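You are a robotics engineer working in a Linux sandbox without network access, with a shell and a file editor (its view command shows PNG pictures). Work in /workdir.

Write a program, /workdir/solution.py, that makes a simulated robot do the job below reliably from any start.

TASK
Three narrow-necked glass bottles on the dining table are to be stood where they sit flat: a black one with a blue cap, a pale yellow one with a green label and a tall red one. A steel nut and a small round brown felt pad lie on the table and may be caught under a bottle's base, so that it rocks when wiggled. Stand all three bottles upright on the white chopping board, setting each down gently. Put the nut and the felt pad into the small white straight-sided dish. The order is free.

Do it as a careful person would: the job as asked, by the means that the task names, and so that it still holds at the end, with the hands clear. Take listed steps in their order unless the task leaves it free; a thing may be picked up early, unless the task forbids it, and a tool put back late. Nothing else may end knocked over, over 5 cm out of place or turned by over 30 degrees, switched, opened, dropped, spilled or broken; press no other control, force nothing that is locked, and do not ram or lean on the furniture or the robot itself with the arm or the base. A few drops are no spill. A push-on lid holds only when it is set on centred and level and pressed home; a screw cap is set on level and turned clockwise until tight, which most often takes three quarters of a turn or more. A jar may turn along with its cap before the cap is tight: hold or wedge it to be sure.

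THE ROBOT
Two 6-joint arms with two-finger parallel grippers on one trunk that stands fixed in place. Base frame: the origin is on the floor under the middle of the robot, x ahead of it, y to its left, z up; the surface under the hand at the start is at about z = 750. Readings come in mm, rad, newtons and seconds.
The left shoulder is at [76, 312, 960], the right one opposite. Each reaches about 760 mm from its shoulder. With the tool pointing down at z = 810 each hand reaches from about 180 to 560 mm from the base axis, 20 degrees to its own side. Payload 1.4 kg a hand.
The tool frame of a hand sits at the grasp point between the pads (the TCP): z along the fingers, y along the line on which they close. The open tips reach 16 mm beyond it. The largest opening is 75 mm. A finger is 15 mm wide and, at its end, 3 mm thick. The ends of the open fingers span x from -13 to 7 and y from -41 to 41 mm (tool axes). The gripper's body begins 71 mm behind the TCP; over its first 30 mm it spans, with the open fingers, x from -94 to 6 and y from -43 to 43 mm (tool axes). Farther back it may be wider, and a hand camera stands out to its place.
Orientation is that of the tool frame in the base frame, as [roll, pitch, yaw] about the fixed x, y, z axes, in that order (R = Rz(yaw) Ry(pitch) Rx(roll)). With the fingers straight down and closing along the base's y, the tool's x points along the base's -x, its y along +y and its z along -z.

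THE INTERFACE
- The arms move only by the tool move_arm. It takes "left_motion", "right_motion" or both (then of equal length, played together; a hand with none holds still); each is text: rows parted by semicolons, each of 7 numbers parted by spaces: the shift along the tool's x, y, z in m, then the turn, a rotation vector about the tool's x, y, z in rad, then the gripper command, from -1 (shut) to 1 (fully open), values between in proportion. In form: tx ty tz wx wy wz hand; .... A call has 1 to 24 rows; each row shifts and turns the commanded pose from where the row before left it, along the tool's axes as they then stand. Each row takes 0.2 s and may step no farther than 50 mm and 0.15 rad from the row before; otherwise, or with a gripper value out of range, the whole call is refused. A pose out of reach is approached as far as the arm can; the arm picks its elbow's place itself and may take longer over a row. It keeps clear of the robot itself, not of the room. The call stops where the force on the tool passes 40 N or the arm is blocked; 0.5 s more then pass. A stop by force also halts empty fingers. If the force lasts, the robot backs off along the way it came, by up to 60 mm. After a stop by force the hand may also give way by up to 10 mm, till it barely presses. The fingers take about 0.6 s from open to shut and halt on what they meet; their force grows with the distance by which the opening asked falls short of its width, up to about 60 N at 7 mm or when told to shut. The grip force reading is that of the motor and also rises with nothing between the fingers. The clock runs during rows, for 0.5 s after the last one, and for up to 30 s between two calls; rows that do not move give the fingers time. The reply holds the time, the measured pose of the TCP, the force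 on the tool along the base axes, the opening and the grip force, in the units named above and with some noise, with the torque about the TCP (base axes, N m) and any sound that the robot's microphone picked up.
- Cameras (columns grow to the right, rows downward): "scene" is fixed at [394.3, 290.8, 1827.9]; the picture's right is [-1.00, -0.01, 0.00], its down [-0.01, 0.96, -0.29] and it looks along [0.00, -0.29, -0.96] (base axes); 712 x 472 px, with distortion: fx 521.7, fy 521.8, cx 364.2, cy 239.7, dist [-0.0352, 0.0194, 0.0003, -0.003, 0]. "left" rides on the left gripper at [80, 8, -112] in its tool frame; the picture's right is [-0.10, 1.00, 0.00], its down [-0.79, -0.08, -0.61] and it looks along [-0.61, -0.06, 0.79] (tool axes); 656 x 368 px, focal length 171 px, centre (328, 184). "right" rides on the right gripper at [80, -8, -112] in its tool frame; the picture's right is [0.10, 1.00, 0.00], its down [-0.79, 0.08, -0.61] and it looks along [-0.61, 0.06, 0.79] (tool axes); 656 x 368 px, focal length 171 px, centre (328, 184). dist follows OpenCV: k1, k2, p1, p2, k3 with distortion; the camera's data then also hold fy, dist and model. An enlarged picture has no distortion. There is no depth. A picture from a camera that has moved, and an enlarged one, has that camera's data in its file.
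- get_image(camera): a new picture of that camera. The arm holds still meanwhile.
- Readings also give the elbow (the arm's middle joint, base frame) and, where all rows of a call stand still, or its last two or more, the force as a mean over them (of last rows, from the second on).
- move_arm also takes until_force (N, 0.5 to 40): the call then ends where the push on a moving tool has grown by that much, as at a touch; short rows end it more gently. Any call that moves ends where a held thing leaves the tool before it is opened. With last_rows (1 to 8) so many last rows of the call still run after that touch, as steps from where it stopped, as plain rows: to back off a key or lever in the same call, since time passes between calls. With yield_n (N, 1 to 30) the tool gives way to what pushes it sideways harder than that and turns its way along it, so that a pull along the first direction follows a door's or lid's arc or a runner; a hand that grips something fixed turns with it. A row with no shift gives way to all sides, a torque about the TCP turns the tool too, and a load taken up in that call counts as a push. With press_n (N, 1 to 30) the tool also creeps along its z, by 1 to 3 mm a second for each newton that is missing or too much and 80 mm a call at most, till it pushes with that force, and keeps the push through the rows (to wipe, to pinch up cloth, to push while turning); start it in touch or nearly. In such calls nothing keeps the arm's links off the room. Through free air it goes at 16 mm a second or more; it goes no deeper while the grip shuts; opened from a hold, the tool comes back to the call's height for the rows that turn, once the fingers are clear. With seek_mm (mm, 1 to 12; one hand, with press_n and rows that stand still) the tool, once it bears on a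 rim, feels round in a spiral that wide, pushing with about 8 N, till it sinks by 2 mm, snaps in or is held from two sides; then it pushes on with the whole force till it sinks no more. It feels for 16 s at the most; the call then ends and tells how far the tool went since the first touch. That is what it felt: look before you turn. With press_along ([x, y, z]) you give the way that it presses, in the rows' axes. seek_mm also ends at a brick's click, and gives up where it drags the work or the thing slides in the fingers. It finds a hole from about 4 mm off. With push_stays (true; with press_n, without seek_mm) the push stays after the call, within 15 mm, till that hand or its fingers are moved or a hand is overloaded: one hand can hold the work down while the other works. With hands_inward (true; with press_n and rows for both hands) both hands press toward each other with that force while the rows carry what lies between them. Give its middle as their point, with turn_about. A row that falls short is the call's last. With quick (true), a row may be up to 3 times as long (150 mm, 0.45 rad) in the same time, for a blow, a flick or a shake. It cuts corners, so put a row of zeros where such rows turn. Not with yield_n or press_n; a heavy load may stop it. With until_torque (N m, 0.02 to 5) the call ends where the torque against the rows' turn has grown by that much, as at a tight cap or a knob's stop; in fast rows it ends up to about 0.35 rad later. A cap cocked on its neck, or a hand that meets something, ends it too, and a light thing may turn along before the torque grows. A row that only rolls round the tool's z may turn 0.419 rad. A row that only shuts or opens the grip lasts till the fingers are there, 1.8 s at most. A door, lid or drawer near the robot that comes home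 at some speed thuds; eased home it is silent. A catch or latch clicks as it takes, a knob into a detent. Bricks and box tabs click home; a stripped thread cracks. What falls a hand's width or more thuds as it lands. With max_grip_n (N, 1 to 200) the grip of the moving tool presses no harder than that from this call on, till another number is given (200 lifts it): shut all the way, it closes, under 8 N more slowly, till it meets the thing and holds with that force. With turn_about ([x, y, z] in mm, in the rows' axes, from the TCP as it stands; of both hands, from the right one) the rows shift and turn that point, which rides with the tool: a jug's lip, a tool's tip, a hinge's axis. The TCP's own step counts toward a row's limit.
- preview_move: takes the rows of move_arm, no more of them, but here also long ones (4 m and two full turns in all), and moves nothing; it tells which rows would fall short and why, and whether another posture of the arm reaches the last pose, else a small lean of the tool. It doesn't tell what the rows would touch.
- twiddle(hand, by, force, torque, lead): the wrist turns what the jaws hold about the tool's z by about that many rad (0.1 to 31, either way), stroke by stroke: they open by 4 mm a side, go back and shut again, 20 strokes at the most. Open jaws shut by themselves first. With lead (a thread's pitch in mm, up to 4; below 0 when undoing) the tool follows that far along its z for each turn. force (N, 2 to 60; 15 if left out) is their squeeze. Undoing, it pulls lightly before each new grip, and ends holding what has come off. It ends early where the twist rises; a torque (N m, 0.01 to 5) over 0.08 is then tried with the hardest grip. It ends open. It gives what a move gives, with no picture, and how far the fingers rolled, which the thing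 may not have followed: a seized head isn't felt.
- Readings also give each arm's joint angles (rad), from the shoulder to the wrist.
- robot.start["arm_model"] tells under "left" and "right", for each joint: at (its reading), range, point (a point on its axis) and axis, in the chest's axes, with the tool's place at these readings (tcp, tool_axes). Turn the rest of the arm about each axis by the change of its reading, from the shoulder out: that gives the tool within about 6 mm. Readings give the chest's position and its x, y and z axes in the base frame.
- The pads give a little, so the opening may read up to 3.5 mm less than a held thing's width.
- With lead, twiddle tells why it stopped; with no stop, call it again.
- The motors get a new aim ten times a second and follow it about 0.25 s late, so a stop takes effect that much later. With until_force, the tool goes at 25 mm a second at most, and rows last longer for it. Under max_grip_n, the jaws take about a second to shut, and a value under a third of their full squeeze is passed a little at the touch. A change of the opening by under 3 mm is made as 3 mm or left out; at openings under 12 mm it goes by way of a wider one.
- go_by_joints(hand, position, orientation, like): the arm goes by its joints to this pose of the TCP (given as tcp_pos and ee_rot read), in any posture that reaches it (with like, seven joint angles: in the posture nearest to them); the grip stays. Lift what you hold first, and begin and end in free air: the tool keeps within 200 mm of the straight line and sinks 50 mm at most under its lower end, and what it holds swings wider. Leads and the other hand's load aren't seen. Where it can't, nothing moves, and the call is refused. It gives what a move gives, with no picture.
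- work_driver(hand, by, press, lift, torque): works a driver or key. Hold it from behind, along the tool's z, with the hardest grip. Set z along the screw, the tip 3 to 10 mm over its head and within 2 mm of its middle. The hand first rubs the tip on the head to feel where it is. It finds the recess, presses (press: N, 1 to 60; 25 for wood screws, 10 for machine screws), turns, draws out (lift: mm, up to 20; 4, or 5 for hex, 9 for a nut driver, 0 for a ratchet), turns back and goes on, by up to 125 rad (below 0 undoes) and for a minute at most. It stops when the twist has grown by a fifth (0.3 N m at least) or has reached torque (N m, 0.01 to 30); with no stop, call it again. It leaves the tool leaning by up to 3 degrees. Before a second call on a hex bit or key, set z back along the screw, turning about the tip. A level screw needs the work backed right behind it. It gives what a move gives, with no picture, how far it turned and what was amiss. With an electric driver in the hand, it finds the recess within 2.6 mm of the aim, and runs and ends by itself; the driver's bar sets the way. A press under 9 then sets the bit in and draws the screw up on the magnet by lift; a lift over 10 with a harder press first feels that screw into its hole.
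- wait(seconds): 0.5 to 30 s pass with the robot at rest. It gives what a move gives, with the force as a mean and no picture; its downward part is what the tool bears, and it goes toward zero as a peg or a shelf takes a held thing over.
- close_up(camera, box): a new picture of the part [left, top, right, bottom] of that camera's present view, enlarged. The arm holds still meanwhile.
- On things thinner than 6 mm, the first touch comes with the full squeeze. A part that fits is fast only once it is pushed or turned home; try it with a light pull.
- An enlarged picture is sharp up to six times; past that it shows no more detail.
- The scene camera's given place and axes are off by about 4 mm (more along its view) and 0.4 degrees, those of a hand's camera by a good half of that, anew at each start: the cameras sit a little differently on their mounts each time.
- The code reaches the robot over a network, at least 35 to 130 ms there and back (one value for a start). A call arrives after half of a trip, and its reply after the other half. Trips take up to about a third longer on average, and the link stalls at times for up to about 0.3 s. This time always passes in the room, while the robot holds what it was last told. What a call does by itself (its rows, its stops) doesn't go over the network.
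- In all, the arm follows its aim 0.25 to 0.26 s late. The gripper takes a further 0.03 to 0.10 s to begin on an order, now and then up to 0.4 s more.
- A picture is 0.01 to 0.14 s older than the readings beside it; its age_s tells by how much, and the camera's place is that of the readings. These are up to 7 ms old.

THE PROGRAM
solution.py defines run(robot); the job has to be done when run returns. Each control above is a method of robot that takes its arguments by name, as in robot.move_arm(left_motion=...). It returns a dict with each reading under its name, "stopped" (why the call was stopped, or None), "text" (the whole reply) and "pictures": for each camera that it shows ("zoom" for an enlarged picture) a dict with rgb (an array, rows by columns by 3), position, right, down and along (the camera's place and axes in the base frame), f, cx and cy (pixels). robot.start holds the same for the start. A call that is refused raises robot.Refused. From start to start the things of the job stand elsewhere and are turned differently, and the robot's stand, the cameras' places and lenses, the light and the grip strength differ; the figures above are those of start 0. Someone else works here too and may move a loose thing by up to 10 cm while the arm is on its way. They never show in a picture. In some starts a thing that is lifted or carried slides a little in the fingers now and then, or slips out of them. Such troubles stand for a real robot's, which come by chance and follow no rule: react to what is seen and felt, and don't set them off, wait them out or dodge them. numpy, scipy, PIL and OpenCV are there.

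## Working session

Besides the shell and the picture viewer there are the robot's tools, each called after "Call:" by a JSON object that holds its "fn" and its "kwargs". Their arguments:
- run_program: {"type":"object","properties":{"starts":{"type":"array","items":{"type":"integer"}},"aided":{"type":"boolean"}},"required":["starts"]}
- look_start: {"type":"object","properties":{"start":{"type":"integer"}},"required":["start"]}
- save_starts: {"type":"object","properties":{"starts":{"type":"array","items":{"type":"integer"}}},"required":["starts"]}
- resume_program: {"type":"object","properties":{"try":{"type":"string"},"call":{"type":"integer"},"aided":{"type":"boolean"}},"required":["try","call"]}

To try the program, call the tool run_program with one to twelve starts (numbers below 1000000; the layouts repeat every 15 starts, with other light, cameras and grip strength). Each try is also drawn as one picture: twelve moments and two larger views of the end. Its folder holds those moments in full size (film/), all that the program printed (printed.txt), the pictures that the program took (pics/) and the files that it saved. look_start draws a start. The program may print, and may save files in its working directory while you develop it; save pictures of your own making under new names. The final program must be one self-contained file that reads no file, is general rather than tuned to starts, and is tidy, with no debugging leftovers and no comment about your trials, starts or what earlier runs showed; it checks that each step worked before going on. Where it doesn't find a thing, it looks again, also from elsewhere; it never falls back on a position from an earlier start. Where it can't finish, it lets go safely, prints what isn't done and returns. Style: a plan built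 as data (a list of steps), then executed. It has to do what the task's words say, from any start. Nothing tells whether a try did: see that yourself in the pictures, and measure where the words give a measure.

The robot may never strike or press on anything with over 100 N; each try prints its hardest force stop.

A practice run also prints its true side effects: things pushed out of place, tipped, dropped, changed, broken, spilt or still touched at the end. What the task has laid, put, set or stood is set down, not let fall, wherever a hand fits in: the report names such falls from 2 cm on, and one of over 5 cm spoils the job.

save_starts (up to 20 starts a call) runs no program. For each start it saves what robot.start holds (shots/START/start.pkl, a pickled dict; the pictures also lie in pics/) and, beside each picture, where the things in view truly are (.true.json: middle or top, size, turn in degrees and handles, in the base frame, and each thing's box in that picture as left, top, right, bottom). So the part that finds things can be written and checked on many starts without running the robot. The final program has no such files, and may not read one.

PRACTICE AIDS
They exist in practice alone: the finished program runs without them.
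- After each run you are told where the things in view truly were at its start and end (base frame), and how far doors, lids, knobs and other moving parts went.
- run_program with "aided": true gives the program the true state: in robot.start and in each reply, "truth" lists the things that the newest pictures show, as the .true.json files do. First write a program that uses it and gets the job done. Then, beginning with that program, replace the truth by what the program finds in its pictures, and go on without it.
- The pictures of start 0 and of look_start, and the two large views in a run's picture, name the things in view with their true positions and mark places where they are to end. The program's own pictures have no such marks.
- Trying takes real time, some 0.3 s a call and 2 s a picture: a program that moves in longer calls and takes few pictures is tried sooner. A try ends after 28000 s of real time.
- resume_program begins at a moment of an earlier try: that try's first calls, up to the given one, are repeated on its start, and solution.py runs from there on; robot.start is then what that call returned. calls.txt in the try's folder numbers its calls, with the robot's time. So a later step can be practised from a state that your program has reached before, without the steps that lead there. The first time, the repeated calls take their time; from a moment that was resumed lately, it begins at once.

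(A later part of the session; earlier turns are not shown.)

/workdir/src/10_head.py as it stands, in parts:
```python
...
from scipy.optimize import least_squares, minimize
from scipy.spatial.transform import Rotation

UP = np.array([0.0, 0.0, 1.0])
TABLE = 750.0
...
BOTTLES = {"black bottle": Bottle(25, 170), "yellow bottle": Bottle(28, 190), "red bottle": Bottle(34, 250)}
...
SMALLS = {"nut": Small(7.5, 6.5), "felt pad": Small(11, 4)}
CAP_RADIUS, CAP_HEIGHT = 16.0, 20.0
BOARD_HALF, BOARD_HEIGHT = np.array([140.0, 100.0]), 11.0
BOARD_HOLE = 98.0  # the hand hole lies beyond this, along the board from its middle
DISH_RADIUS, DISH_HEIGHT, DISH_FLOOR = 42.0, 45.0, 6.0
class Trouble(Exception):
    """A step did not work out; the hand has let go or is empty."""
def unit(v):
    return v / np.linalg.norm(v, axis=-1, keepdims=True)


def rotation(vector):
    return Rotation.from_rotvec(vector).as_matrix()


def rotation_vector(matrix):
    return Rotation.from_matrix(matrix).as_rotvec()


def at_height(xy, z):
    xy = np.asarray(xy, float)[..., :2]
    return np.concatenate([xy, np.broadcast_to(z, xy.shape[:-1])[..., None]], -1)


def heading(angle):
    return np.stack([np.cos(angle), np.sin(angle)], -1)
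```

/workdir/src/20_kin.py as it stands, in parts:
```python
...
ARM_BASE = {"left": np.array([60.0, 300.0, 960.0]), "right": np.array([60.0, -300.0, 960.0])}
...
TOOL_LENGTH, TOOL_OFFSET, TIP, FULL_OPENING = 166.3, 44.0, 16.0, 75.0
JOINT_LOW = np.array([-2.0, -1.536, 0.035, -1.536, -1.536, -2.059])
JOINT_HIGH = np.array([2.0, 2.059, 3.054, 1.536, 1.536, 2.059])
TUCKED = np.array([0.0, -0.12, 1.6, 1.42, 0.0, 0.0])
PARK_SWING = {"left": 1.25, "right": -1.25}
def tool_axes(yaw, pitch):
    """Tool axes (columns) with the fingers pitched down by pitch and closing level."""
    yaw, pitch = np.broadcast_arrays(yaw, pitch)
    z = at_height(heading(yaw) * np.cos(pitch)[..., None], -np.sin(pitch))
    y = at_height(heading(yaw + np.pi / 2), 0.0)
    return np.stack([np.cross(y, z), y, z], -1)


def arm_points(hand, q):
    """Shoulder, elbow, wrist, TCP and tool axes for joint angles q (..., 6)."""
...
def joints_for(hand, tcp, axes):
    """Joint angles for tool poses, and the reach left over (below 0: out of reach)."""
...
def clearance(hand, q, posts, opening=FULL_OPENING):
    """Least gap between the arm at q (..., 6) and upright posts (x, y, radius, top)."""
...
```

```bash
cd /workdir; cat > src/30_plan.py <<'E'
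# ---------------------------------------------------------------- planning

GRIP_DEPTH = 17.0  # the TCP grips a bottle this far under the top of its cap
BOTTLE_VIEW = 90.0  # stand-off along the fingers from which the hand camera looks at a cap
CARRY_GAP = 12.0  # a carried bottle passes this far above the board
SMALL_VIEW = 70.0  # height of the fingertips for looking at a small thing or at the dish
SMALL_OPENING = 50.0
SPOT_GAP = 40.0  # room wanted between bottles on the board
NO_GO = 1000.0

Board = namedtuple("Board", "centre yaw")  # yaw points from the middle toward the hand hole
BottleStep = namedtuple("BottleStep", "name hand pitch pick_yaw place_yaw spot cost")
SmallStep = namedtuple("SmallStep", "name hand pick_yaw pick_pitch drop_yaw drop_pitch cost")


class Layout:
    """What a survey found: places by name, the board, and posts for everything else."""

    def __init__(self, places, board, clutter):
        self.places, self.board, self.clutter = places, board, clutter

    def moved(self, name, xy):
        return Layout({**self.places, name: np.asarray(xy)}, self.board, self.clutter)

    def to_board(self, xy):
        along = heading(self.board.yaw)
        return (xy - self.board.centre) @ np.array([along, [-along[1], along[0]]]).T

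    def from_board(self, uv):
        along = heading(self.board.yaw)
        return self.board.centre + uv @ np.array([along, [-along[1], along[0]]])

    def board_margin(self, xy):
        """Distance from a point to the nearest edge of the board's flat part; below 0 outside."""
        u, v = np.moveaxis(self.to_board(xy), -1, 0)
        return np.minimum(np.minimum(u + BOARD_HALF[0], BOARD_HOLE - u), BOARD_HALF[1] - abs(v))

    def foot_level(self, xy):
        on_board = np.all(abs(self.to_board(xy)) < BOARD_HALF)
        return TABLE + BOARD_HEIGHT * on_board

    def done(self, name):
        if name not in self.places:
            return False
        if name in BOTTLES:
            return self.board_margin(self.places[name]) > BOTTLES[name].radius + 3
        return "dish" in self.places and np.linalg.norm(self.places[name] - self.places["dish"]) < DISH_RADIUS - 4

    def posts(self, *leave_out):
        """The standing things as upright cylinders: x, y, radius, top."""
        posts = []
        for name, xy in self.places.items():
            if name in leave_out:
                continue
            if name in BOTTLES:
                radius, top = BOTTLES[name].radius, self.foot_level(xy) + BOTTLES[name].height
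                posts += [(*xy, radius, top - 90), (*xy, radius / 2 + 9, top - 68), (*xy, CAP_RADIUS, top)]
            elif name == "dish":
                posts.append((*xy, DISH_RADIUS, TABLE + DISH_HEIGHT))
        return np.array(posts).reshape(-1, 4)

    def clutter_near(self, points, distance):
        apart = np.linalg.norm(self.clutter[:, None, :2] - np.reshape(points, (-1, 2)), axis=-1)
        return self.clutter[apart.min(1) < distance]


def shortfall(value, wanted):
    return np.maximum(0.0, 1 - value / wanted) ** 2


def pose_cost(hand, tcp, axes, posts, clutter, opening=FULL_OPENING):
    """Cost of a run of poses (last but one axis): nearness to the arm's limits and to things."""
    q, slack = joints_for(hand, tcp, axes)
    margin = np.minimum(q - JOINT_LOW, JOINT_HIGH - q).min(-1)
    gap = clearance(hand, q, posts, opening)
    cost = 20 * shortfall(slack, 30) + 20 * shortfall(margin, 0.3) + 60 * shortfall(gap, 30)
    cost += 10 * np.minimum(shortfall(clearance(hand, q, clutter, opening), 20), 2)
    return (cost + NO_GO * ((slack < 5) | (margin < 0.08) | (gap < 2))).max(-1)


def along_path(corners, step):
    """Evenly spaced points along a polyline."""
    corners = np.asarray(corners, float)
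    run = np.concatenate([[0], np.cumsum(np.linalg.norm(np.diff(corners, axis=0), axis=1))])
    stations = np.linspace(0, run[-1], int(run[-1] / step) + 2)
    return np.stack([np.interp(stations, run, axis) for axis in corners.T], -1)


def low_path(start, end, radius, posts, clutter):
    """Path over the table, with one bend at most, for something of that radius; and its cost."""
    span = end - start
    across = unit(np.array([-span[1], span[0]]) + 1e-9)
    bends = np.array([start + t * span + s * across for t in (0.1, 0.3, 0.5, 0.7, 0.9) for s in range(-160, 161, 20)])
    t = np.linspace(0, 1, 16)[:, None, None]
    points = np.concatenate([start + t * (bends - start), bends + t * (end - bends)])

    def gap_to(things):
        if len(things) == 0:
            return np.full(points.shape[:2], 999.0)
        return (np.linalg.norm(points[:, :, None] - things[:, :2], axis=-1) - things[:, 2]).min(-1) - radius

    gap = gap_to(posts)
    length = np.linalg.norm(bends - start, axis=1) + np.linalg.norm(end - bends, axis=1)
    tightest = min(6.0, gap[0, 0] - 1, gap[-1, 0] - 1)
    cost = length / 40 + 100 * shortfall(gap, 40).mean(0) + NO_GO * (gap.min(0) < tightest)
    cost += 40 * np.minimum(shortfall(gap_to(clutter), 25), 2).mean(0)
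    best = cost.argmin()
    return np.array([start, bends[best], end]), cost[best]


def bottle_path(layout, name, start, spot):
    """Path for a carried bottle and the level of its foot: just over the board where there is room."""
    posts, clutter = layout.posts(name), layout.clutter_near([start, (start + spot) / 2, spot], 220)
    options = []
    for level, extra in ((TABLE + BOARD_HEIGHT + CARRY_GAP, 0), (TABLE + DISH_HEIGHT + 20, 60)):
        path, cost = low_path(start, spot, BOTTLES[name].radius, posts[posts[:, 3] > level - 10], clutter)
        options.append((cost + extra, level, path))
    return min(options, key=lambda option: option[0])


def bearing(hand, xy):
    offset = xy - ARM_BASE[hand][:2]
    return np.arctan2(offset[..., 1], offset[..., 0])


def carry_yaws(hand, points, first, last):
    """Tool yaws along a path: they follow the arm's swing and go over from first to last."""
    swing = bearing(hand, points[:, :2])
    return swing + np.linspace(first - swing[0], last - swing[-1], len(points))


def plan_bottle(layout, name, spot):
    """The cheapest way to take one bottle to a spot."""
    start, grip = layout.places[name], BOTTLES[name].height - GRIP_DEPTH
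    path_cost, level, path = bottle_path(layout, name, start, spot)
    posts, clutter = layout.posts(name), layout.clutter_near(path, 200)
    pitches, turns = np.radians([10, 20, 30, 40, 50, 60]), np.radians([0, 18, -18, 36, -36, 54, -54])
    back = np.array([0, 0.5, 1])[:, None] * BOTTLE_VIEW
    points = at_height(along_path(path, 25), level + grip)
    best = None
    for hand in ARM_BASE:
        ends = []
        for xy, foot in ((start, layout.foot_level(start)), (spot, TABLE + BOARD_HEIGHT)):
            yaws = bearing(hand, xy) + turns
            axes = np.repeat(tool_axes(yaws, pitches[:, None])[:, :, None], len(back), 2)
            cost = pose_cost(hand, at_height(xy, foot + grip) - back * axes[..., 2], axes, posts, clutter)
            cost += 4 * abs(turns)
            ends.append((yaws[cost.argmin(1)], cost.min(1)))
        for pitch, pick_yaw, pick_cost, place_yaw, place_cost in zip(pitches, *ends[0], *ends[1]):
            cost = path_cost + pick_cost + place_cost + 6 * abs(pitch - np.radians(33))
            if best is None or cost < best.cost:
                axes = tool_axes(carry_yaws(hand, points, pick_yaw, place_yaw), pitch)
                cost += pose_cost(hand, points, axes, posts, clutter, 2 * CAP_RADIUS)
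                if best is None or cost < best.cost:
                    best = BottleStep(name, hand, pitch, pick_yaw, place_yaw, spot, cost)
    return best


def spot_sets(layout, names, count):
    """Promising and mutually different sets of spots on the board, one spot for each name."""
    grid = np.array([(u, v) for u in np.arange(-100, 61, 16.0) for v in np.arange(-60, 61, 20.0)])
    grid = layout.from_board(grid)
    standing = [other for other in BOTTLES if other not in names and layout.done(other)]
    cost = np.zeros((len(grid),) * len(names))
    for i, name in enumerate(names):
        radius, start = BOTTLES[name].radius, layout.places[name]
        margin = layout.board_margin(grid) - radius
        own = 60 * shortfall(margin, 32) + NO_GO * (margin < 10) + np.linalg.norm(grid - start, axis=1) / 40
        own += np.maximum(0, np.linalg.norm(grid - ARM_BASE["left" if start[1] > 0 else "right"][:2], axis=1) - 600) / 10
        for other in standing:
            gap = np.linalg.norm(grid - layout.places[other], axis=1) - radius - BOTTLES[other].radius
            own += 60 * shortfall(gap, SPOT_GAP) + NO_GO * (gap < 10)
        cost += own.reshape([-1 if k == i else 1 for k in range(len(names))])
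        for j in range(i):
            gap = np.linalg.norm(grid[:, None] - grid, axis=-1) - radius - BOTTLES[names[j]].radius
            pair = 60 * shortfall(gap, SPOT_GAP) + NO_GO * (gap < 10)
            cost += pair.reshape([len(grid) if k in (i, j) else 1 for k in range(len(names))])
    sets = []
    for flat in np.argsort(cost, axis=None)[:3000]:
        spots = grid[list(np.unravel_index(flat, cost.shape))]
        if cost.flat[flat] >= NO_GO or len(sets) == count:
            break
        if all(np.linalg.norm(spots - other, axis=1).max() > 35 for other in sets):
            sets.append(spots)
    return [dict(zip(names, spots)) for spots in sets]


def plan_bottles(layout, names):
    """Steps for the named bottles, in the order and to the spots that leave the most room."""
    best, best_cost = [], np.inf
    for spots in spot_sets(layout, names, 5) if names else []:
        known = {}
        for order in itertools.permutations(names):
            state, steps = layout, []
            for i, name in enumerate(order):
                key = (name, frozenset(order[:i]))
                if key not in known:
                    known[key] = plan_bottle(state, name, spots[name])
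                steps.append(known[key])
                state = state.moved(name, spots[name])
                if sum(step.cost for step in steps) >= best_cost:
                    break
            else:
                best, best_cost = steps, sum(step.cost for step in steps)
    return [step for step in best if step.cost < NO_GO]


def tcp_over(point, axes):
    """The TCP that puts the middle of the fingertips over a point, their lowest corner at its level."""
    return point - TIP * axes[..., 2] + 7 * abs(axes[..., 2, 0])[..., None] * UP


def drop_point(dish, yaw, pitch):
    """Where the fingertips go so that the wedge of the fingers is centred in the dish."""
    return dish - 30 * np.tan(pitch - np.radians(67))[..., None] * heading(yaw)


def plan_small(layout, name):
    """The cheapest way to take the nut or the pad to the dish."""
    start, dish = layout.places[name], layout.places["dish"]
    clutter = layout.clutter_near([start, dish], 200)
    turns, rises = np.radians(np.arange(-105, 106, 15)), np.array([0, 0.5, 1]) * SMALL_VIEW
    best = None
    for hand in ARM_BASE:
        ends = []
        for xy, pitches, weight in ((start, [90, 82, 74, 65, 55, 45], 60), (dish, [76, 68, 84, 60, 50], 10)):
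            pitch, turn = (a.ravel() for a in np.meshgrid(np.radians(pitches), turns))
            yaw = bearing(hand, xy) + turn
            axes = np.repeat(tool_axes(yaw, pitch)[:, None], len(rises), 1)
            if xy is start:
                tips, posts, opening = at_height(xy, layout.foot_level(xy)), layout.posts(), SMALL_OPENING
            else:
                tips, posts, opening = at_height(drop_point(xy, yaw, pitch), TABLE + 10)[:, None], layout.posts("dish"), 30
            cost = pose_cost(hand, tcp_over(tips + rises[:, None] * UP, axes), axes, posts, clutter, opening)
            cost += 3 * abs(turn) + weight * abs(pitch - pitch[0])
            ends += [(yaw[cost.argmin()], pitch[cost.argmin()], cost.min())]
        cost = ends[0][2] + ends[1][2]
        if best is None or cost < best.cost:
            best = SmallStep(name, hand, *ends[0][:2], *ends[1][:2], cost)
    return best


def make_plan(layout, names):
    """The list of steps for the named things: bottles first, as they may stand on the small ones."""
    steps = plan_bottles(layout, [name for name in names if name in BOTTLES])
    for step in steps:
        layout = layout.moved(step.name, step.spot)
    if "dish" in layout.places:
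        steps += [plan_small(layout, name) for name in names if name in SMALLS]
    return [step for step in steps if step.cost < NO_GO]


def route(hand, first, last, posts):
    """Joint angles along the freest of a few ways from one posture to another."""
    def raised(q, by):
        tcp, axes = arm_points(hand, q)[3:]
        higher, slack = joints_for(hand, tcp + by * UP, axes)
        return [higher] if slack > 3 and np.all((higher > JOINT_LOW + 0.05) & (higher < JOINT_HIGH - 0.05)) else []

    def exits(q):
        tucked = np.concatenate([q[:1], TUCKED[1:]])
        return [up + tuck for up in ([], raised(q, 60), raised(q, 130), raised(q, 200)) for tuck in ([], [tucked])]

    best, best_cost = None, np.inf
    for leave, arrive in itertools.product(exits(first), exits(last)):
        q = along_path([first, *leave, *arrive[::-1], last], 0.06)
        gap = clearance(hand, q, posts)
        cost = 0.1 * len(q) + 10 * shortfall(gap, 70).sum() + NO_GO * (gap.min() < min(8, gap[0], gap[-1]) - 1)
        if cost < best_cost:
            best, best_cost = q, cost
    return best


E
cat > dev/truth.py <<'E'
TRUE_NAMES = {"soy sauce bottle": "black bottle", "salad dressing bottle": "yellow bottle", "rosehip syrup bottle": "red bottle", "steel nut": "nut", "felt pad": "felt pad", "ramekin": "dish"}
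def true_layout(truth):
    places, clutter, board = {}, [], None
    for t in truth:
        if t['name'] in TRUE_NAMES: places[TRUE_NAMES[t['name']]] = np.array(t['centre'][:2])
        elif t['name'] == 'chopping board': board = Board(np.array(t['centre'][:2]), np.radians(t['yaw']))
        else: clutter.append((*t['centre'][:2], max(t['size'][:2])/2, t['foot_top_z'][1]))
    return Layout(places, board, np.array(clutter).reshape(-1, 4))
E
cat > dev/t.py <<'E'
exec(''.join(open(f).read() for f in ['src/10_head.py','src/20_kin.py','src/30_plan.py','dev/truth.py']))
import pickle,json,time
np.set_printoptions(precision=0,suppress=True,linewidth=170)
for s in range(15):
    L=true_layout(json.load(open(f'shots/{s}/pics/000_scene.true.json'))['things'])
    t=time.time(); P=make_plan(L,[*BOTTLES,*SMALLS])
    D=lambda a:int(round(np.degrees(a)))
    print(s,'%.1fs'%(time.time()-t),' | '.join((f'{p.name[:3]} {p.hand[0]} p{D(p.pitch)} {D(p.pick_yaw)} {D(p.place_yaw)} {p.spot} c{p.cost:.0f}' if p.name in BOTTLES else f'{p.name[:3]} {p.hand[0]} {D(p.pick_yaw)}/{D(p.pick_pitch)} {D(p.drop_yaw)}/{D(p.drop_pitch)} c{p.cost:.0f}') for p in P))
E
python3 dev/t.py
```

```text
0 0.7s bla l p30 -5 -21 [546. 110.] c5 | yel l p30 -57 -32 [536.  -1.] c7 | red l p30 -2 -24 [621.  56.] c7 | nut l -88/90 -41/76 c3 | fel r 9/90 55/76 c0
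1 0.7s yel r p40 -6 31 [583.  15.] c11 | bla l p30 -13 -23 [547.  94.] c5 | red l p30 -8 -19 [643.  99.] c5 | nut l -42/90 -60/76 c0 | fel r 0/90 34/76 c0
2 0.7s yel r p30 -7 26 [550. -58.] c8 | red l p30 -6 -27 [630.   6.] c7 | bla l p30 -9 -27 [550.  54.] c6 | nut l -38/90 -39/76 c0 | fel r 29/90 45/76 c1
3 0.7s yel r p30 16 28 [590. -24.] c5 | bla l p30 -30 -26 [550.  56.] c5 | red l p30 -2 -19 [630. 104.] c5 | nut l 7/90 -43/76 c2 | fel r 25/90 43/76 c0
4 0.7s yel r p30 -2 26 [550. -58.] c7 | red l p30 -7 -27 [630.   6.] c6 | bla l p30 -29 -27 [550.  54.] c4 | nut l 31/90 -56/76 c2 | fel r 25/90 45/76 c1
5 0.7s yel r p30 -12 21 [ 550. -108.] c8 | red l p20 -10 -31 [630. -44.] c7 | bla l p30 -39 -31 [550.   4.] c6 | nut l -26/90 -62/76 c0 | fel r 0/90 33/76 c0
6 0.7s red r p30 47 19 [ 619. -105.] c9 | bla l p40 -37 -36 [544. -49.] c8 | yel r p40 1 16 [ 532. -161.] c7 | nut l -30/90 -49/76 c0 | fel r 16/90 44/76 c0
7 0.7s bla r p30 66 38 [539.  73.] c8 | red l p30 1 -25 [623.  32.] c8 | yel r p30 4 28 [549. -38.] c6 | nut l -6/90 -37/76 c0 | fel l -105/90 -37/76 c4
8 0.7s yel l p30 -49 -32 [539.  -2.] c5 | red l p30 -6 -23 [620.  60.] c5 | bla l p40 -29 -22 [540. 110.] c7 | nut l -1/90 -38/76 c0 | fel r 8/90 51/76 c0
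9 0.7s bla r p30 57 27 [614. -14.] c8 | yel r p30 -1 27 [532. -58.] c7 | red l p30 -4 -27 [538.  54.] c6 | nut l 39/90 -49/76 c4 | fel l -163/90 -49/76 c5
10 0.7s yel r p40 20 28 [590. -24.] c11 | bla l p30 -26 -26 [550.  56.] c3 | red l p20 -2 -19 [630. 104.] c6 | nut l -33/90 -47/68 c1 | fel r 6/90 30/76 c0
11 0.8s yel r p40 -2 21 [623. -81.] c10 | bla l p30 -13 -29 [594.   4.] c6 | red l p20 -10 -23 [680.  41.] c5 | nut r -14/90 39/76 c3 | fel r -55/90 39/76 c3
12 0.6s red r p30 43 24 [630. -44.] c6 | bla l p30 -10 -31 [550.   4.] c6 | yel r p40 9 21 [ 550. -108.] c7 | nut l -23/90 -42/76 c0 | fel r 32/90 40/76 c0
13 0.7s yel r p30 25 25 [573. -63.] c7 | red l p20 -6 -27 [658.  -6.] c8 | bla l p30 -35 -26 [583.  48.] c6 | nut r 95/90 41/76 c2 | fel r 8/90 41/76 c0
14 0.7s yel l p30 -61 -28 [550.  42.] c8 | red l p30 -3 -19 [630. 106.] c5 | bla l p40 -1 -17 [550. 154.] c8 | nut l -123/90 -50/76 c6 | fel r -56/90 43/76 c5
```

```bash
cd /workdir; df -h . | tail -1; cat > src/40_cam.py <<'E'
# ---------------------------------------------------------------- pictures

class View:
    """A picture with its camera; twist turns the camera about a pivot to where it truly is."""

    def __init__(self, picture, twist=np.eye(3), pivot=np.zeros(3)):
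        self.rgb = np.ascontiguousarray(picture["rgb"])
        self.position = pivot + twist @ (np.asarray(picture["position"], float) - pivot)
        self.axes = np.array([picture[key] for key in ("right", "down", "along")], float) @ twist.T
        self.focal = np.array([picture["f"], picture.get("fy", picture["f"])], float)
        self.centre = np.array([picture["cx"], picture["cy"]], float) - 0.5
        self.dist = np.asarray(picture.get("dist", np.zeros(5)), float)
        self.size = np.array(self.rgb.shape[1::-1])

    def project(self, points):
        local = (np.asarray(points) - self.position) @ self.axes.T
        x, y = np.moveaxis(local[..., :2] / np.maximum(local[..., 2:], 1e-3), -1, 0)
        k1, k2, p1, p2, k3 = self.dist
        r2 = np.minimum(x * x + y * y, 2.0)
        radial = 1 + r2 * (k1 + r2 * (k2 + r2 * k3))
        return np.stack([x * radial + 2 * p1 * x * y + p2 * (r2 + 2 * x * x),
                         y * radial + 2 * p2 * x * y + p1 * (r2 + 2 * y * y)], -1) * self.focal + self.centre

    def rays(self, pixels):
        flat = (np.reshape(pixels, (-1, 1, 2)) - self.centre) / self.focal
        flat = cv2.undistortPoints(flat, np.eye(3), self.dist).reshape(np.shape(pixels))
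        return at_height(flat, 1.0) @ self.axes

    def on_level(self, pixels, z):
        rays = self.rays(pixels)
        return self.position + rays * (z - self.position[2]) / rays[..., 2:]

    def sees(self, points, border=0):
        pixels = self.project(points)
        return np.all((pixels >= border) & (pixels <= self.size - 1 - border), -1)

    def sample(self, image, points):
        """Values of an image of this view at points (rows, columns, 3)."""
        pixels = np.clip(self.project(points), -1e4, 1e4).astype(np.float32)
        return cv2.remap(image, pixels, None, cv2.INTER_LINEAR, borderMode=cv2.BORDER_REPLICATE)

    def box_around(self, point, reach, zoom=6.0):
        """Box for a close-up that shows everything within reach of a point."""
        pixels = self.project(point + reach * np.concatenate([np.eye(3), -np.eye(3), self.axes, -self.axes]))
        low, high = pixels.min(0), pixels.max(0)
        half = np.clip(((high - low) / self.size).max(), 1 / zoom, 1) * self.size / 2
        middle = np.clip((low + high) / 2, half, self.size - half)
        return [int(round(v)) for v in (*(middle - half), *(middle + half))]


def room_twist(view, guess, room_yaw=0.0):
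    """The turn of the camera that lines up the picture's straight edges with the room's three axes."""
    grey = (16 * np.sqrt(cv2.cvtColor(view.rgb, cv2.COLOR_RGB2GRAY).astype(np.float32))).astype(np.uint8)
    found = cv2.createLineSegmentDetector(cv2.LSD_REFINE_STD, 1.0).detect(grey)[0]
    ends = np.zeros((0, 2, 2)) if found is None else found.reshape(-1, 2, 2).astype(float)
    length = np.linalg.norm(ends[:, 0] - ends[:, 1], axis=1)
    middle = ends.mean(1) / view.size
    keep = (length > 14) & ~((abs(middle[:, 0] - 0.5) < 0.22) & (middle[:, 1] > 0.55))
    if keep.sum() < 20:
        return guess
    rays, length = view.rays(ends[keep]), length[keep]
    room = rotation(room_yaw * UP).T

    def misses(turn):
        normals = np.cross(rays.mean(1)[:, None], room @ rotation(turn))
        normals /= np.linalg.norm(normals @ view.axes[:2].T, axis=-1, keepdims=True)
        return abs(np.einsum("nkj,nj->nk", normals, rays[:, 0])).min(1) * view.focal[0]

    turn = rotation_vector(guess)
    for angle, loss in ((0.06, "cauchy"), (0.03, "cauchy"), (0.015, "arctan"), (0.008, "arctan")):
        scale = np.maximum(angle * length / 2, 0.25)
        turn = least_squares(lambda t: misses(t) / scale, turn, loss=loss).x
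    return rotation(turn)


E
cat > src/60_hand.py <<'E'
# ---------------------------------------------------------------- moving a hand

class Hand:
    """One arm.  Poses given to it are true ones: it allows for the twist between reading and truth."""

    def __init__(self, robot, name):
        self.robot, self.name, self.reading = robot, name, robot.start
        self.aim = self.read_pose()
        self.twist, self.bias = np.eye(3), np.zeros(3)
        self.opening = FULL_OPENING

    def read(self, key):
        return self.reading[f"{self.name}_{key}"]

    def read_pose(self):
        return np.array(self.read("tcp_pos"), float), Rotation.from_euler("xyz", self.read("ee_rot")).as_matrix()

    @property
    def tcp(self):
        return self.read_pose()[0]

    @property
    def axes(self):
        return self.twist @ self.read_pose()[1]

    def send(self, rows, **options):
        """Run rows of shift (mm) and turn; returns why the call was stopped, if it was."""
        grip = 2 * self.opening / FULL_OPENING - 1
        text = "; ".join(" ".join(f"{v:.6f}" for v in (*row[:3] / 1000, *row[3:], grip)) for row in rows)
        self.reading = self.robot.move_arm(**{f"{self.name}_motion": text}, **options)
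        if self.reading["stopped"]:
            self.aim, self.bias = self.read_pose(), np.zeros(3)
        return self.reading["stopped"]

    def follow(self, points, axes, speed, **options):
        """Pass through poses as they are read, easing in and out; speed in mm a second."""
        points = np.concatenate([[self.aim[0]], points])
        turns = Rotation.from_matrix(np.concatenate([[self.aim[1]], axes]))
        effort = np.maximum(np.linalg.norm(np.diff(points, axis=0), axis=1) / (0.2 * speed),
                            (turns[:-1].inv() * turns[1:]).magnitude() / min(0.13, max(0.03, speed / 1200)))
        run = np.concatenate([[0], np.cumsum(effort + 1e-6)])
        calls = int(np.ceil(run[-1] / 22))
        count = int(np.ceil(run[-1] / calls)) + 2
        pace = np.minimum(1, np.minimum(np.arange(1, count + 1), np.arange(count, 0, -1)) / 3)
        for call in range(calls):
            rows = []
            for station in np.minimum((call + np.cumsum(pace) / pace.sum()) / calls, 1) * run[-1]:
                point = np.array([np.interp(station, run, axis) for axis in points.T])
                frame = Slerp(run, turns)(station).as_matrix()
                rows.append(np.concatenate([(point - self.aim[0]) @ self.aim[1], rotation_vector(self.aim[1].T @ frame)]))
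                self.aim = point, frame
            stopped = self.send(rows, **options)
            if stopped:
                return stopped
        return None

    def move(self, points, axes, speed=120, **options):
        points = np.reshape(points, (-1, 3))
        axes = np.broadcast_to(self.twist.T @ axes, (len(points), 3, 3))
        return self.follow(points + self.bias, axes, speed, **options)

    def go(self, points, axes, speed=120):
        """A move through free air: any stop is trouble."""
        stopped = self.move(points, axes, speed)
        if stopped:
            raise Trouble(f"the {self.name} arm was stopped: {stopped}")

    def settle(self, point, axes, tolerance=2.0, speed=80):
        """Go to a pose and take up what the soft joints leave over."""
        self.go(point, axes, speed)
        for _ in range(3):
            error = point - self.tcp
            if np.linalg.norm(error) < tolerance:
                break
            self.bias = np.clip(self.bias + 0.9 * error, -15, 15)
            self.go(point, axes, 40)

    def set_grip(self, opening, force=200, **options):
        """Open or shut the fingers; returns the opening that they came to."""
        self.opening = float(np.clip(opening, 0, FULL_OPENING))
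        self.send(np.zeros((3, 6)), max_grip_n=force, **options)
        return self.read("opening")

    def travel(self, q, posts):
        """Go to a posture by the joints, round or over the posts."""
        self.twist, self.bias = np.eye(3), np.zeros(3)
        way = route(self.name, joints_for(self.name, *self.aim)[0], q, posts)
        self.go(*arm_points(self.name, way)[3:], speed=220)

    def park(self, posts):
        self.travel(np.concatenate([[PARK_SWING[self.name]], TUCKED[1:]]), posts)

    def look(self):
        """A picture of the hand camera, which also tells how the hand is truly turned."""
        picture = self.robot.get_image(camera=self.name)["pictures"][self.name]
        self.twist = room_twist(View(picture), self.twist)
        return View(picture, self.twist, self.tcp)

    def close_up(self, view, point, reach):
        picture = self.robot.close_up(camera=self.name, box=view.box_around(point, reach))["pictures"]["zoom"]
        return View(picture, self.twist, self.tcp)


E
sed -i 's/from scipy.spatial.transform import Rotation$/from scipy.spatial.transform import Rotation, Slerp/' src/10_head.py
cat > dev/rec.py <<'E'
import pickle, time
np.set_printoptions(precision=1, suppress=True, linewidth=200)
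LOG = open('log.txt', 'w')
def log(*a):
    print(*a, file=LOG, flush=True)
class Rec:
    def __init__(self, robot):
        self.r, self.start, self.Refused = robot, robot.start, robot.Refused
        self.n, self.meta, self.tag, self.truth = 0, [], None, {}
        self.last = {k: v for k, v in robot.start.items() if k not in ('pictures', 'arm_model', 'text')}
        self.keep(robot.start)
    def keep(self, r):
        for t in r.get('truth', []): self.truth[t['name']] = t
    def __getattr__(self, name):
        def call(**kw):
            r = getattr(self.r, name)(**kw); self.n += 1; self.keep(r)
            if 'time' in r: self.last = {k: v for k, v in r.items() if k not in ('pictures', 'text', 'truth')}
            self.meta.append(dict(n=self.n, call=name, kw=kw, tag=self.tag, last=self.last, truth=dict(self.truth), text=r['text'][:300] if r['stopped'] else None))
            if r['stopped']: log('   STOP', self.n, r['stopped'])
            snd = [l for l in r['text'].split('\n') if 'sound' in l.lower() or 'heard' in l.lower()]
            if snd: log('   SOUND', self.n, snd)
            return r
        return call
    def save(self):
        pickle.dump(self.meta, open('meta.pkl', 'wb'))
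E
cat > dev/e3.py <<'E'
INV = {v: k for k, v in TRUE_NAMES.items()}
def run(robot):
    robot = Rec(robot)
    try: main(robot)
    finally: robot.save()
def main(robot):
    hands = {h: Hand(robot, h) for h in ARM_BASE}
    T = lambda n: robot.truth[INV[n]]
    def st(hand, tag, name):
        t = T(name)
        log(f'{robot.n:3d} {tag:10s} tcp', hand.tcp, 'aim-tcp', hand.aim[0]-hand.tcp, 'F', hand.read('force'), 'op', hand.read('opening'), hand.read('grasp_force'), 'tw', np.degrees(rotation_vector(hand.twist)), '|', t['centre'], t['tilt'], t['foot_top_z'])
    def survey(tiles):
        robot.tag = 'scene'
        v = View(robot.get_image(camera='scene')['pictures']['scene'])
        if tiles:
            robot.tag = 'tile'
            for x in range(0, 712-230, 158):
                for y in range(0, 472-150, 105):
                    P = v.on_level(np.array([[x+i*237, y+j*157] for i in (.15, .5, .85) for j in (.15, .5, .85)], float), TABLE)
                    if np.any((P[:, 0] > 260) & (P[:, 0] < 650) & (abs(P[:, 1]+20) < 400)):
                        robot.close_up(camera='scene', box=[x, y, x+237, y+157])
        return true_layout(list(robot.truth.values()))
    for h in hands.values():
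        q = joints_for(h.name, *h.aim)[0]
        way = along_path([q, np.r_[q[0], TUCKED[1:]], np.r_[PARK_SWING[h.name], TUCKED[1:]]], .06)
        h.go(*arm_points(h.name, way)[3:], speed=220)
    layout = survey(True)
    todo = [*BOTTLES, *SMALLS]
    for s in make_plan(layout, todo):
        log(s)
        hand = hands[s.hand]; name = s.name
        try:
          if name in BOTTLES:
            H = BOTTLES[name].height
            axes = tool_axes(s.pick_yaw, s.pitch)
            goal = lambda: at_height(T(name)['centre'], T(name)['foot_top_z'][1]-GRIP_DEPTH)
            hand.travel(joints_for(s.hand, goal()-BOTTLE_VIEW*axes[:, 2], axes)[0], layout.posts())
            robot.tag = ('cap_far', name); v = hand.look(); hand.close_up(v, goal(), 70); st(hand, 'view', name)
            hand.go(goal()-40*axes[:, 2], axes)
            robot.tag = ('cap_near', name); v = hand.look(); hand.close_up(v, goal(), 40); st(hand, 'near', name)
            g = goal(); hand.settle(g, axes); st(hand, 'at', name)
            hand.set_grip(0); st(hand, 'shut', name)
            hand.set_grip(0); st(hand, 'shut', name)
            robot.tag = ('cap_held', name); v = hand.look(); hand.close_up(v, goal(), 40)
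            _, level, path = bottle_path(layout, name, g[:2], s.spot)
            pts = at_height(along_path(path, 20), level+H-GRIP_DEPTH)
            hand.settle(pts[0], axes, 3, 50); st(hand, 'lifted', name)
            robot.tag = ('cap_lifted', name); v = hand.look(); st(hand, 'lifted', name)
            hand.go(pts, tool_axes(carry_yaws(s.hand, pts, s.pick_yaw, s.place_yaw), s.pitch), 100); st(hand, 'carried', name)
            robot.tag = ('cap_over', name); v = hand.look(); hand.close_up(v, goal(), 40); st(hand, 'over', name)
            robot.tag = ('scene_over', name); robot.get_image(camera='scene')
            axes = tool_axes(s.place_yaw, s.pitch)
            hand.settle(pts[-1], axes, 3); st(hand, 'righted', name)
            for d in (6, 10, 13, 16, 19, 22):
                hand.move(pts[-1]-d*UP, axes, 15); st(hand, f'down {d}', name)
            hand.set_grip(60); st(hand, 'open', name)
            hand.go(hand.tcp-BOTTLE_VIEW*axes[:, 2], axes, 80); st(hand, 'back', name)
            hand.opening = 75
          else:
            axes = tool_axes(s.pick_yaw, s.pick_pitch)
            goal = lambda up: tcp_over(at_height(T(name)['centre'], TABLE+up), axes)
            hand.opening = SMALL_OPENING
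            hand.travel(joints_for(s.hand, goal(SMALL_VIEW), axes)[0], layout.posts())
            robot.tag = ('small_far', name); v = hand.look(); hand.close_up(v, np.array(T(name)['centre']), 60); st(hand, 'view', name)
            hand.settle(goal(20), axes)
            robot.tag = ('small_near', name); v = hand.look(); hand.close_up(v, np.array(T(name)['centre']), 25); st(hand, 'near', name)
            g = goal(0)
            for d in (8, 4, 0, -3, -6, -9):
                hand.move(g+d*UP, axes, 25); st(hand, f'down {d}', name)
            robot.tag = ('small_down', name); v = hand.look(); hand.close_up(v, np.array(T(name)['centre']), 25); st(hand, 'down', name)
            hand.set_grip(0, 20); st(hand, 'shut', name)
            hand.set_grip(0, 20); st(hand, 'shut', name)
            hand.go(g+20*UP, axes, 50); st(hand, 'lifted', name)
            robot.tag = ('small_held', name); v = hand.look(); hand.close_up(v, np.array(T(name)['centre']), 25)
            hand.go(g+65*UP, axes, 80)
            axes = tool_axes(s.drop_yaw, s.drop_pitch)
            goal = lambda up: tcp_over(at_height(drop_point(np.array(T('dish')['centre'][:2]), s.drop_yaw, s.drop_pitch), TABLE+up), axes)
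            hand.go(goal(65), axes, 120); st(hand, 'over', name)
            robot.tag = ('dish_over', name); v = hand.look(); hand.close_up(v, np.array(T('dish')['centre']), 70)
            hand.settle(goal(60), axes); st(hand, 'over', name)
            for d in (20, 12, 8, 4, 0):
                hand.move(goal(d), axes, 40); st(hand, f'down {d}', name)
            hand.set_grip(hand.read('opening')+8); st(hand, 'open', name)
            hand.go(goal(70), axes, 80); st(hand, 'up', name); st(hand, 'up', 'dish')
            robot.tag = ('dish_after', name); v = hand.look(); hand.close_up(v, np.array(T('dish')['centre']), 60)
            hand.opening = 75
        except Trouble as e:
            log('TROUBLE', e); st(hand, 'trouble', name)
            hand.set_grip(75); hand.move(hand.tcp+60*UP, hand.axes); st(hand, 'trouble', name)
        hand.park(true_layout(list(robot.truth.values())).posts())
        layout = survey(False)
    survey(True)
E
cat src/10_head.py src/20_kin.py src/30_plan.py src/40_cam.py src/60_hand.py dev/truth.py dev/rec.py dev/e3.py > solution.py
```

```text
/dev/vda        252G  1.5G   80G   2% /
```

Call:
{"fn": "run_program", "kwargs": {"starts": [0], "aided": true}}

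```text
start 0: the program ran to its end; ended at 242 s after 207 calls; force stops 0; side effects: soy sauce bottle tipped; rosehip syrup bottle tipped; board was pushed out of place; picture: runs/005_start0/film.png
truly, at the start (base frame, mm): soy sauce bottle middle [423.0, 269.0, 835.0], turned -45.0 degrees; chopping board middle [582.0, 63.0, 755.0], turned 85.0 degrees; steel nut middle [398.0, -16.0, 753.0], turned 4.0 degrees; ramekin middle [325.0, 73.0, 773.0], turned -121.0 degrees; salad dressing bottle middle [411.0, -239.0, 845.0], turned -138.0 degrees; felt pad middle [506.0, -228.0, 752.0], turned -155.0 degrees; rosehip syrup bottle middle [586.0, 278.0, 875.0], turned 102.0 degrees; used cereal bowl middle [600.0, 400.0, 780.0], turned -90.0 degrees
truly, at the end (base frame, mm): soy sauce bottle middle [603.0, -36.0, 784.0], turned -141.0 degrees; chopping board middle [623.0, -48.0, 755.0], turned 90.0 degrees; steel nut middle [434.0, 47.0, 753.0], turned -3.0 degrees; ramekin middle [324.0, 73.0, 773.0], turned -120.0 degrees; salad dressing bottle middle [496.0, 2.0, 845.0], turned -118.0 degrees; felt pad middle [320.0, 75.0, 756.0], turned -109.0 degrees; rosehip syrup bottle middle [786.0, 6.0, 784.0], turned 158.0 degrees
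```

```bash
cd /workdir; cut -c1-190 runs/005_start0/log.txt | head -52
```

```text
BottleStep(name='black bottle', hand='left', pitch=np.float64(0.5235987755982988), pick_yaw=np.float64(-0.08519274485262635), place_yaw=np.float64(-0.3721172489348746), spot=array([546. , 11
 14 view       tcp [347.7 277.2 952.3] aim-tcp [-2.4 -1.6 -4.3] F [0.0, 1.0, 2.7] op 74.9 0.1 tw [ 0.7 -2.7 -0.2] | [423.0, 269.0, 835.0] 0 [750.0, 920.0]
 17 near       tcp [384.2 273.9 918.8] aim-tcp [ 4.3 -2.   4.2] F [-3.1, 0.1, -1.0] op 74.9 0.1 tw [ 0.8 -2.7 -0.6] | [423.0, 269.0, 835.0] 0 [750.0, 920.0]
 20 at         tcp [424.8 268.8 903.5] aim-tcp [ 2.  -0.9 -0.1] F [-0.8, 2.2, 0.6] op 74.9 0.1 tw [ 0.8 -2.7 -0.6] | [423.0, 269.0, 835.0] 0 [750.0, 920.0]
 21 shut       tcp [426.3 269.  904.9] aim-tcp [ 0.5 -1.1 -1.5] F [-0.4, 0.2, 2.6] op 31.0 59.7 tw [ 0.8 -2.7 -0.6] | [423.0, 269.0, 835.0] 0 [750.0, 920.0]
 22 shut       tcp [426.3 269.  904.9] aim-tcp [ 0.5 -1.1 -1.5] F [-0.1, 0.4, 2.3] op 31.0 59.9 tw [ 0.8 -2.7 -0.6] | [423.0, 269.0, 835.0] 0 [750.0, 920.0]
 28 lifted     tcp [418.1 269.2 914.9] aim-tcp [19.9 -1.3 26.1] F [-4.5, -0.4, -4.8] op 31.0 59.9 tw [ 0.8 -2.7  1.2] | [407.0, 268.0, 844.0] 6 [756.0, 932.0]
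 29 lifted     tcp [418.1 269.2 914.9] aim-tcp [19.9 -1.3 26.1] F [-4.5, -0.4, -4.8] op 31.0 59.9 tw [ 0.6 -2.5 -0.6] | [407.0, 268.0, 844.0] 6 [756.0, 932.0]
 30 carried    tcp [537.1 123.7 906. ] aim-tcp [ 23.9 -14.5  35. ] F [-10.5, 4.8, -3.7] op 31.0 60.0 tw [ 0.6 -2.5 -0.6] | [510.0, 134.0, 838.0] 19 [746.0, 930.0]
 32 over       tcp [537.1 123.7 906. ] aim-tcp [ 23.9 -14.5  35. ] F [-10.5, 4.8, -3.7] op 31.0 60.0 tw [ 0.7 -2.2  7. ] | [511.0, 133.0, 839.0] 19 [747.0, 931.0]
 37 righted    tcp [536.4 111.  907.4] aim-tcp [ 24.6 -10.7  33.6] F [-5.6, 2.6, -3.0] op 31.0 60.1 tw [ 0.7 -2.2  7. ] | [511.0, 122.0, 839.0] 19 [747.0, 930.0]
 38 down 6     tcp [537.1 109.2 905.5] aim-tcp [23.9 -8.9 29.5] F [-2.9, 1.8, -1.9] op 31.0 60.4 tw [ 0.7 -2.2  7. ] | [511.0, 120.0, 837.0] 19 [745.0, 929.0]
 39 down 10    tcp [538.6 108.5 905.5] aim-tcp [22.4 -8.2 25.5] F [-0.3, 0.9, -0.5] op 31.0 60.3 tw [ 0.7 -2.2  7. ] | [513.0, 119.0, 837.0] 19 [745.0, 929.0]
 40 down 13    tcp [540.3 107.9 904.9] aim-tcp [20.7 -7.6 23.1] F [-1.4, 1.7, 1.6] op 31.0 60.0 tw [ 0.7 -2.2  7. ] | [514.0, 119.0, 837.0] 19 [745.0, 929.0]
 41 down 16    tcp [541.8 107.8 904.8] aim-tcp [19.2 -7.5 20.2] F [-0.9, 0.7, 0.3] op 31.0 59.8 tw [ 0.7 -2.2  7. ] | [515.0, 119.0, 837.0] 20 [745.0, 929.0]
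 42 down 19    tcp [543.3 107.2 904. ] aim-tcp [17.7 -6.9 18. ] F [-1.6, 0.8, 1.1] op 31.0 59.8 tw [ 0.7 -2.2  7. ] | [516.0, 118.0, 837.0] 20 [745.0, 929.0]
 43 down 22    tcp [545.  106.3 903.3] aim-tcp [16.  -6.  15.7] F [-1.4, 0.6, 1.5] op 31.0 59.5 tw [ 0.7 -2.2  7. ] | [517.0, 118.0, 837.0] 21 [745.0, 929.0]
 44 open       tcp [556.1 102.3 915. ] aim-tcp [ 4.9 -2.   4. ] F [-2.6, 1.2, 0.1] op 60.0 0.1 tw [ 0.7 -2.2  7. ] | [558.0, 42.0, 784.0] 95 [747.0, 821.0]
 45 back       tcp [502.5 121.2 974.4] aim-tcp [-4.  -0.6  0.6] F [4.0, -0.4, -0.6] op 60.0 0.1 tw [ 0.7 -2.2  7. ] | [555.0, 26.0, 784.0] 95 [743.0, 825.0]
BottleStep(name='yellow bottle', hand='left', pitch=np.float64(0.5235987755982988), pick_yaw=np.float64(-0.9935738144818146), place_yaw=np.float64(-0.5640378499534692), spot=array([536.2,  -
 51 view       tcp [ 368.7 -176.3  976.6] aim-tcp [-0.2  2.6 -8.6] F [0.0, -1.4, 2.8] op 74.9 0.1 tw [-0.7 -2.5 -0.5] | [411.0, -239.0, 845.0] 0 [750.0, 940.0]
 54 near       tcp [ 389.7 -210.6  947.4] aim-tcp [ 2.4  0.6 -4.4] F [-6.9, 8.6, -0.9] op 74.9 0.0 tw [-0.6 -2.5  2.7] | [411.0, -239.0, 845.0] 0 [750.0, 940.0]
 56 at         tcp [ 410.3 -238.6  924.6] aim-tcp [ 3.   0.1 -7. ] F [-2.5, 2.0, 1.2] op 74.9 0.1 tw [-0.6 -2.5  2.7] | [411.0, -239.0, 845.0] 0 [750.0, 940.0]
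 57 shut       tcp [ 412.8 -238.9  926.4] aim-tcp [ 0.5  0.4 -8.8] F [-0.9, 0.8, 0.4] op 31.2 60.1 tw [-0.6 -2.5  2.7] | [407.0, -241.0, 846.0] 2 [749.0, 942.0]
 58 shut       tcp [ 412.9 -238.9  926.4] aim-tcp [ 0.4  0.4 -8.8] F [-1.5, 1.3, 1.3] op 31.2 60.2 tw [-0.6 -2.5  2.7] | [407.0, -241.0, 846.0] 2 [749.0, 942.0]
 64 lifted     tcp [ 411.2 -238.2  929. ] aim-tcp [  8.6 -14.9  32. ] F [-4.4, 8.8, -4.8] op 31.0 59.2 tw [-0.6 -2.5  1.6] | [403.0, -233.0, 847.0] 6 [748.0, 945.0]
 65 lifted     tcp [ 411.2 -238.2  929. ] aim-tcp [  8.6 -14.9  32. ] F [-4.4, 8.8, -4.8] op 31.0 59.2 tw [-0.4 -2.4 -0.7] | [403.0, -233.0, 847.0] 6 [748.0, 945.0]
 66 carried    tcp [520.9 -24.4 925.5] aim-tcp [24.1  9.  35.5] F [3.9, -6.1, -2.0] op 31.0 58.9 tw [-0.4 -2.4 -0.7] | [503.0, -27.0, 847.0] 7 [749.0, 945.0]
 68 over       tcp [520.9 -24.4 925.5] aim-tcp [24.1  9.  35.5] F [3.9, -6.1, -2.0] op 31.0 58.9 tw [-0.1 -2.3 -1.3] | [503.0, -27.0, 847.0] 7 [749.0, 945.0]
 73 righted    tcp [526.8  -0.8 924.8] aim-tcp [24.4  9.6 36.2] F [2.8, -5.1, -3.6] op 31.0 58.3 tw [-0.1 -2.3 -1.3] | [508.0, -3.0, 847.0] 7 [749.0, 945.0]
 74 down 6     tcp [527.2  -0.5 924.4] aim-tcp [24.   9.3 30.6] F [2.8, -5.1, -1.9] op 31.0 58.2 tw [-0.1 -2.3 -1.3] | [509.0, -3.0, 847.0] 7 [749.0, 945.0]
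 75 down 10    tcp [527.5  -0.5 924.3] aim-tcp [23.7  9.3 26.7] F [1.9, -4.6, 0.1] op 31.0 59.0 tw [-0.1 -2.3 -1.3] | [509.0, -3.0, 847.0] 8 [748.0, 945.0]
 76 down 13    tcp [528.6  -1.1 923.9] aim-tcp [22.6  9.9 24.1] F [-2.1, -1.9, -1.2] op 31.0 58.7 tw [-0.1 -2.3 -1.3] | [509.0, -3.0, 847.0] 8 [748.0, 945.0]
 77 down 16    tcp [529.1  -1.1 924. ] aim-tcp [22.1  9.9 21. ] F [1.6, -3.9, 0.3] op 31.0 58.9 tw [-0.1 -2.3 -1.3] | [510.0, -3.0, 847.0] 8 [748.0, 945.0]
 78 down 19    tcp [529.5  -1.4 923.8] aim-tcp [21.7 10.2 18.2] F [0.8, -3.1, 0.9] op 31.0 58.9 tw [-0.1 -2.3 -1.3] | [510.0, -3.0, 847.0] 8 [748.0, 945.0]
 79 down 22    tcp [530.   -1.6 923.8] aim-tcp [21.2 10.4 15.2] F [-0.7, -1.2, 0.9] op 31.0 58.7 tw [-0.1 -2.3 -1.3] | [510.0, -3.0, 847.0] 8 [748.0, 946.0]
 80 open       tcp [547.2   4.4 934.4] aim-tcp [4.  4.4 4.6] F [1.3, -1.2, -0.5] op 60.0 0.0 tw [-0.1 -2.3 -1.3] | [496.0, 1.0, 845.0] 0 [750.0, 940.0]
 81 back       tcp [499.1  51.6 993.5] aim-tcp [-2.8  4.5  0.9] F [2.9, -3.4, 0.5] op 60.0 0.1 tw [-0.1 -2.3 -1.3] | [496.0, 0.0, 845.0] 0 [750.0, 940.0]
BottleStep(name='red bottle', hand='left', pitch=np.float64(0.5235987755982988), pick_yaw=np.float64(-0.04180073187285105), place_yaw=np.float64(-0.41063788471051593), spot=array([621.5,  55
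 86 view       tcp [ 506.6  282.2 1033. ] aim-tcp [ 1.5 -0.9 -5. ] F [0.6, 0.7, 2.3] op 74.9 0.1 tw [ 0.7 -2.5 -0.1] | [586.0, 278.0, 875.0] 0 [750.0, 1000.0]
 89 near       tcp [ 546.6  280.7 1001.1] aim-tcp [ 4.8 -1.3  1.9] F [-4.1, -0.4, -1.0] op 74.9 0.2 tw [ 0.9 -2.5 -0.1] | [586.0, 278.0, 875.0] 0 [750.0, 1000.0]
 93 at         tcp [586.4 278.2 982.3] aim-tcp [ 1.1 -0.4 -6. ] F [0.9, 0.5, 3.0] op 74.9 0.0 tw [ 0.9 -2.5 -0.1] | [586.0, 278.0, 875.0] 0 [750.0, 1000.0]
 94 shut       tcp [586.5 277.8 982.4] aim-tcp [ 1.   0.  -6.1] F [-0.5, 0.7, 1.7] op 31.2 59.9 tw [ 0.9 -2.5 -0.1] | [586.0, 278.0, 875.0] 0 [750.0, 1000.0]
 95 shut       tcp [586.5 277.8 982.4] aim-tcp [ 1.   0.  -6.1] F [0.0, -0.1, 1.4] op 31.2 60.3 tw [ 0.9 -2.5 -0.1] | [586.0, 278.0, 875.0] 0 [750.0, 1000.0]
101 lifted     tcp [580.  278.  986.1] aim-tcp [21.  -0.8 34.9] F [-6.2, -0.4, -5.9] op 31.2 60.0 tw [ 0.9 -2.4  0.1] | [575.0, 278.0, 876.0] 2 [749.0, 1002.0]
102 lifted     tcp [580.  278.  986.1] aim-tcp [21.  -0.8 34.9] F [-6.2, -0.4, -5.9] op 31.2 60.0 tw [ 0.7 -2.2 -0.2] | [575.0, 278.0, 876.0] 2 [749.0, 1002.0]
103 carried    tcp [637.9  92.7 987. ] aim-tcp [ -1.4 -38.   34. ] F [-7.1, 6.9, -5.9] op 31.2 60.2 tw [ 0.7 -2.2 -0.2] | [632.0, 111.0, 878.0] 9 [747.0, 1008.0]
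105 over       tcp [637.9  92.7 987. ] aim-tcp [ -1.4 -38.   34. ] F [-7.1, 6.9, -5.9] op 31.2 60.2 tw [ 0.7 -2.3 -0.1] | [632.0, 111.0, 878.0] 9 [747.0, 1008.0]
110 righted    tcp [621.3  84.5 987.1] aim-tcp [-10.5 -44.   33.9] F [9.8, 0.9, -2.1] op 31.2 60.3 tw [ 0.7 -2.3 -0.1] | [618.0, 105.0, 878.0] 10 [747.0, 1009.0]
111 down 6     tcp [619.8  84.5 986.5] aim-tcp [ -9.  -44.   28.5] F [9.4, 1.4, 0.7] op 31.2 60.4 tw [ 0.7 -2.3 -0.1] | [617.0, 105.0, 878.0] 10 [747.0, 1008.0]
112 down 10    tcp [619.1  84.6 986.5] aim-tcp [ -8.3 -44.1  24.5] F [8.6, 1.0, 1.3] op 31.2 60.3 tw [ 0.7 -2.3 -0.1] | [617.0, 106.0, 878.0] 10 [747.0, 1008.0]
113 down 13    tcp [619.6  84.1 986.2] aim-tcp [ -8.8 -43.6  21.8] F [8.4, 1.6, 0.2] op 31.2 59.5 tw [ 0.7 -2.3 -0.1] | [617.0, 105.0, 878.0] 10 [747.0, 1008.0]
```

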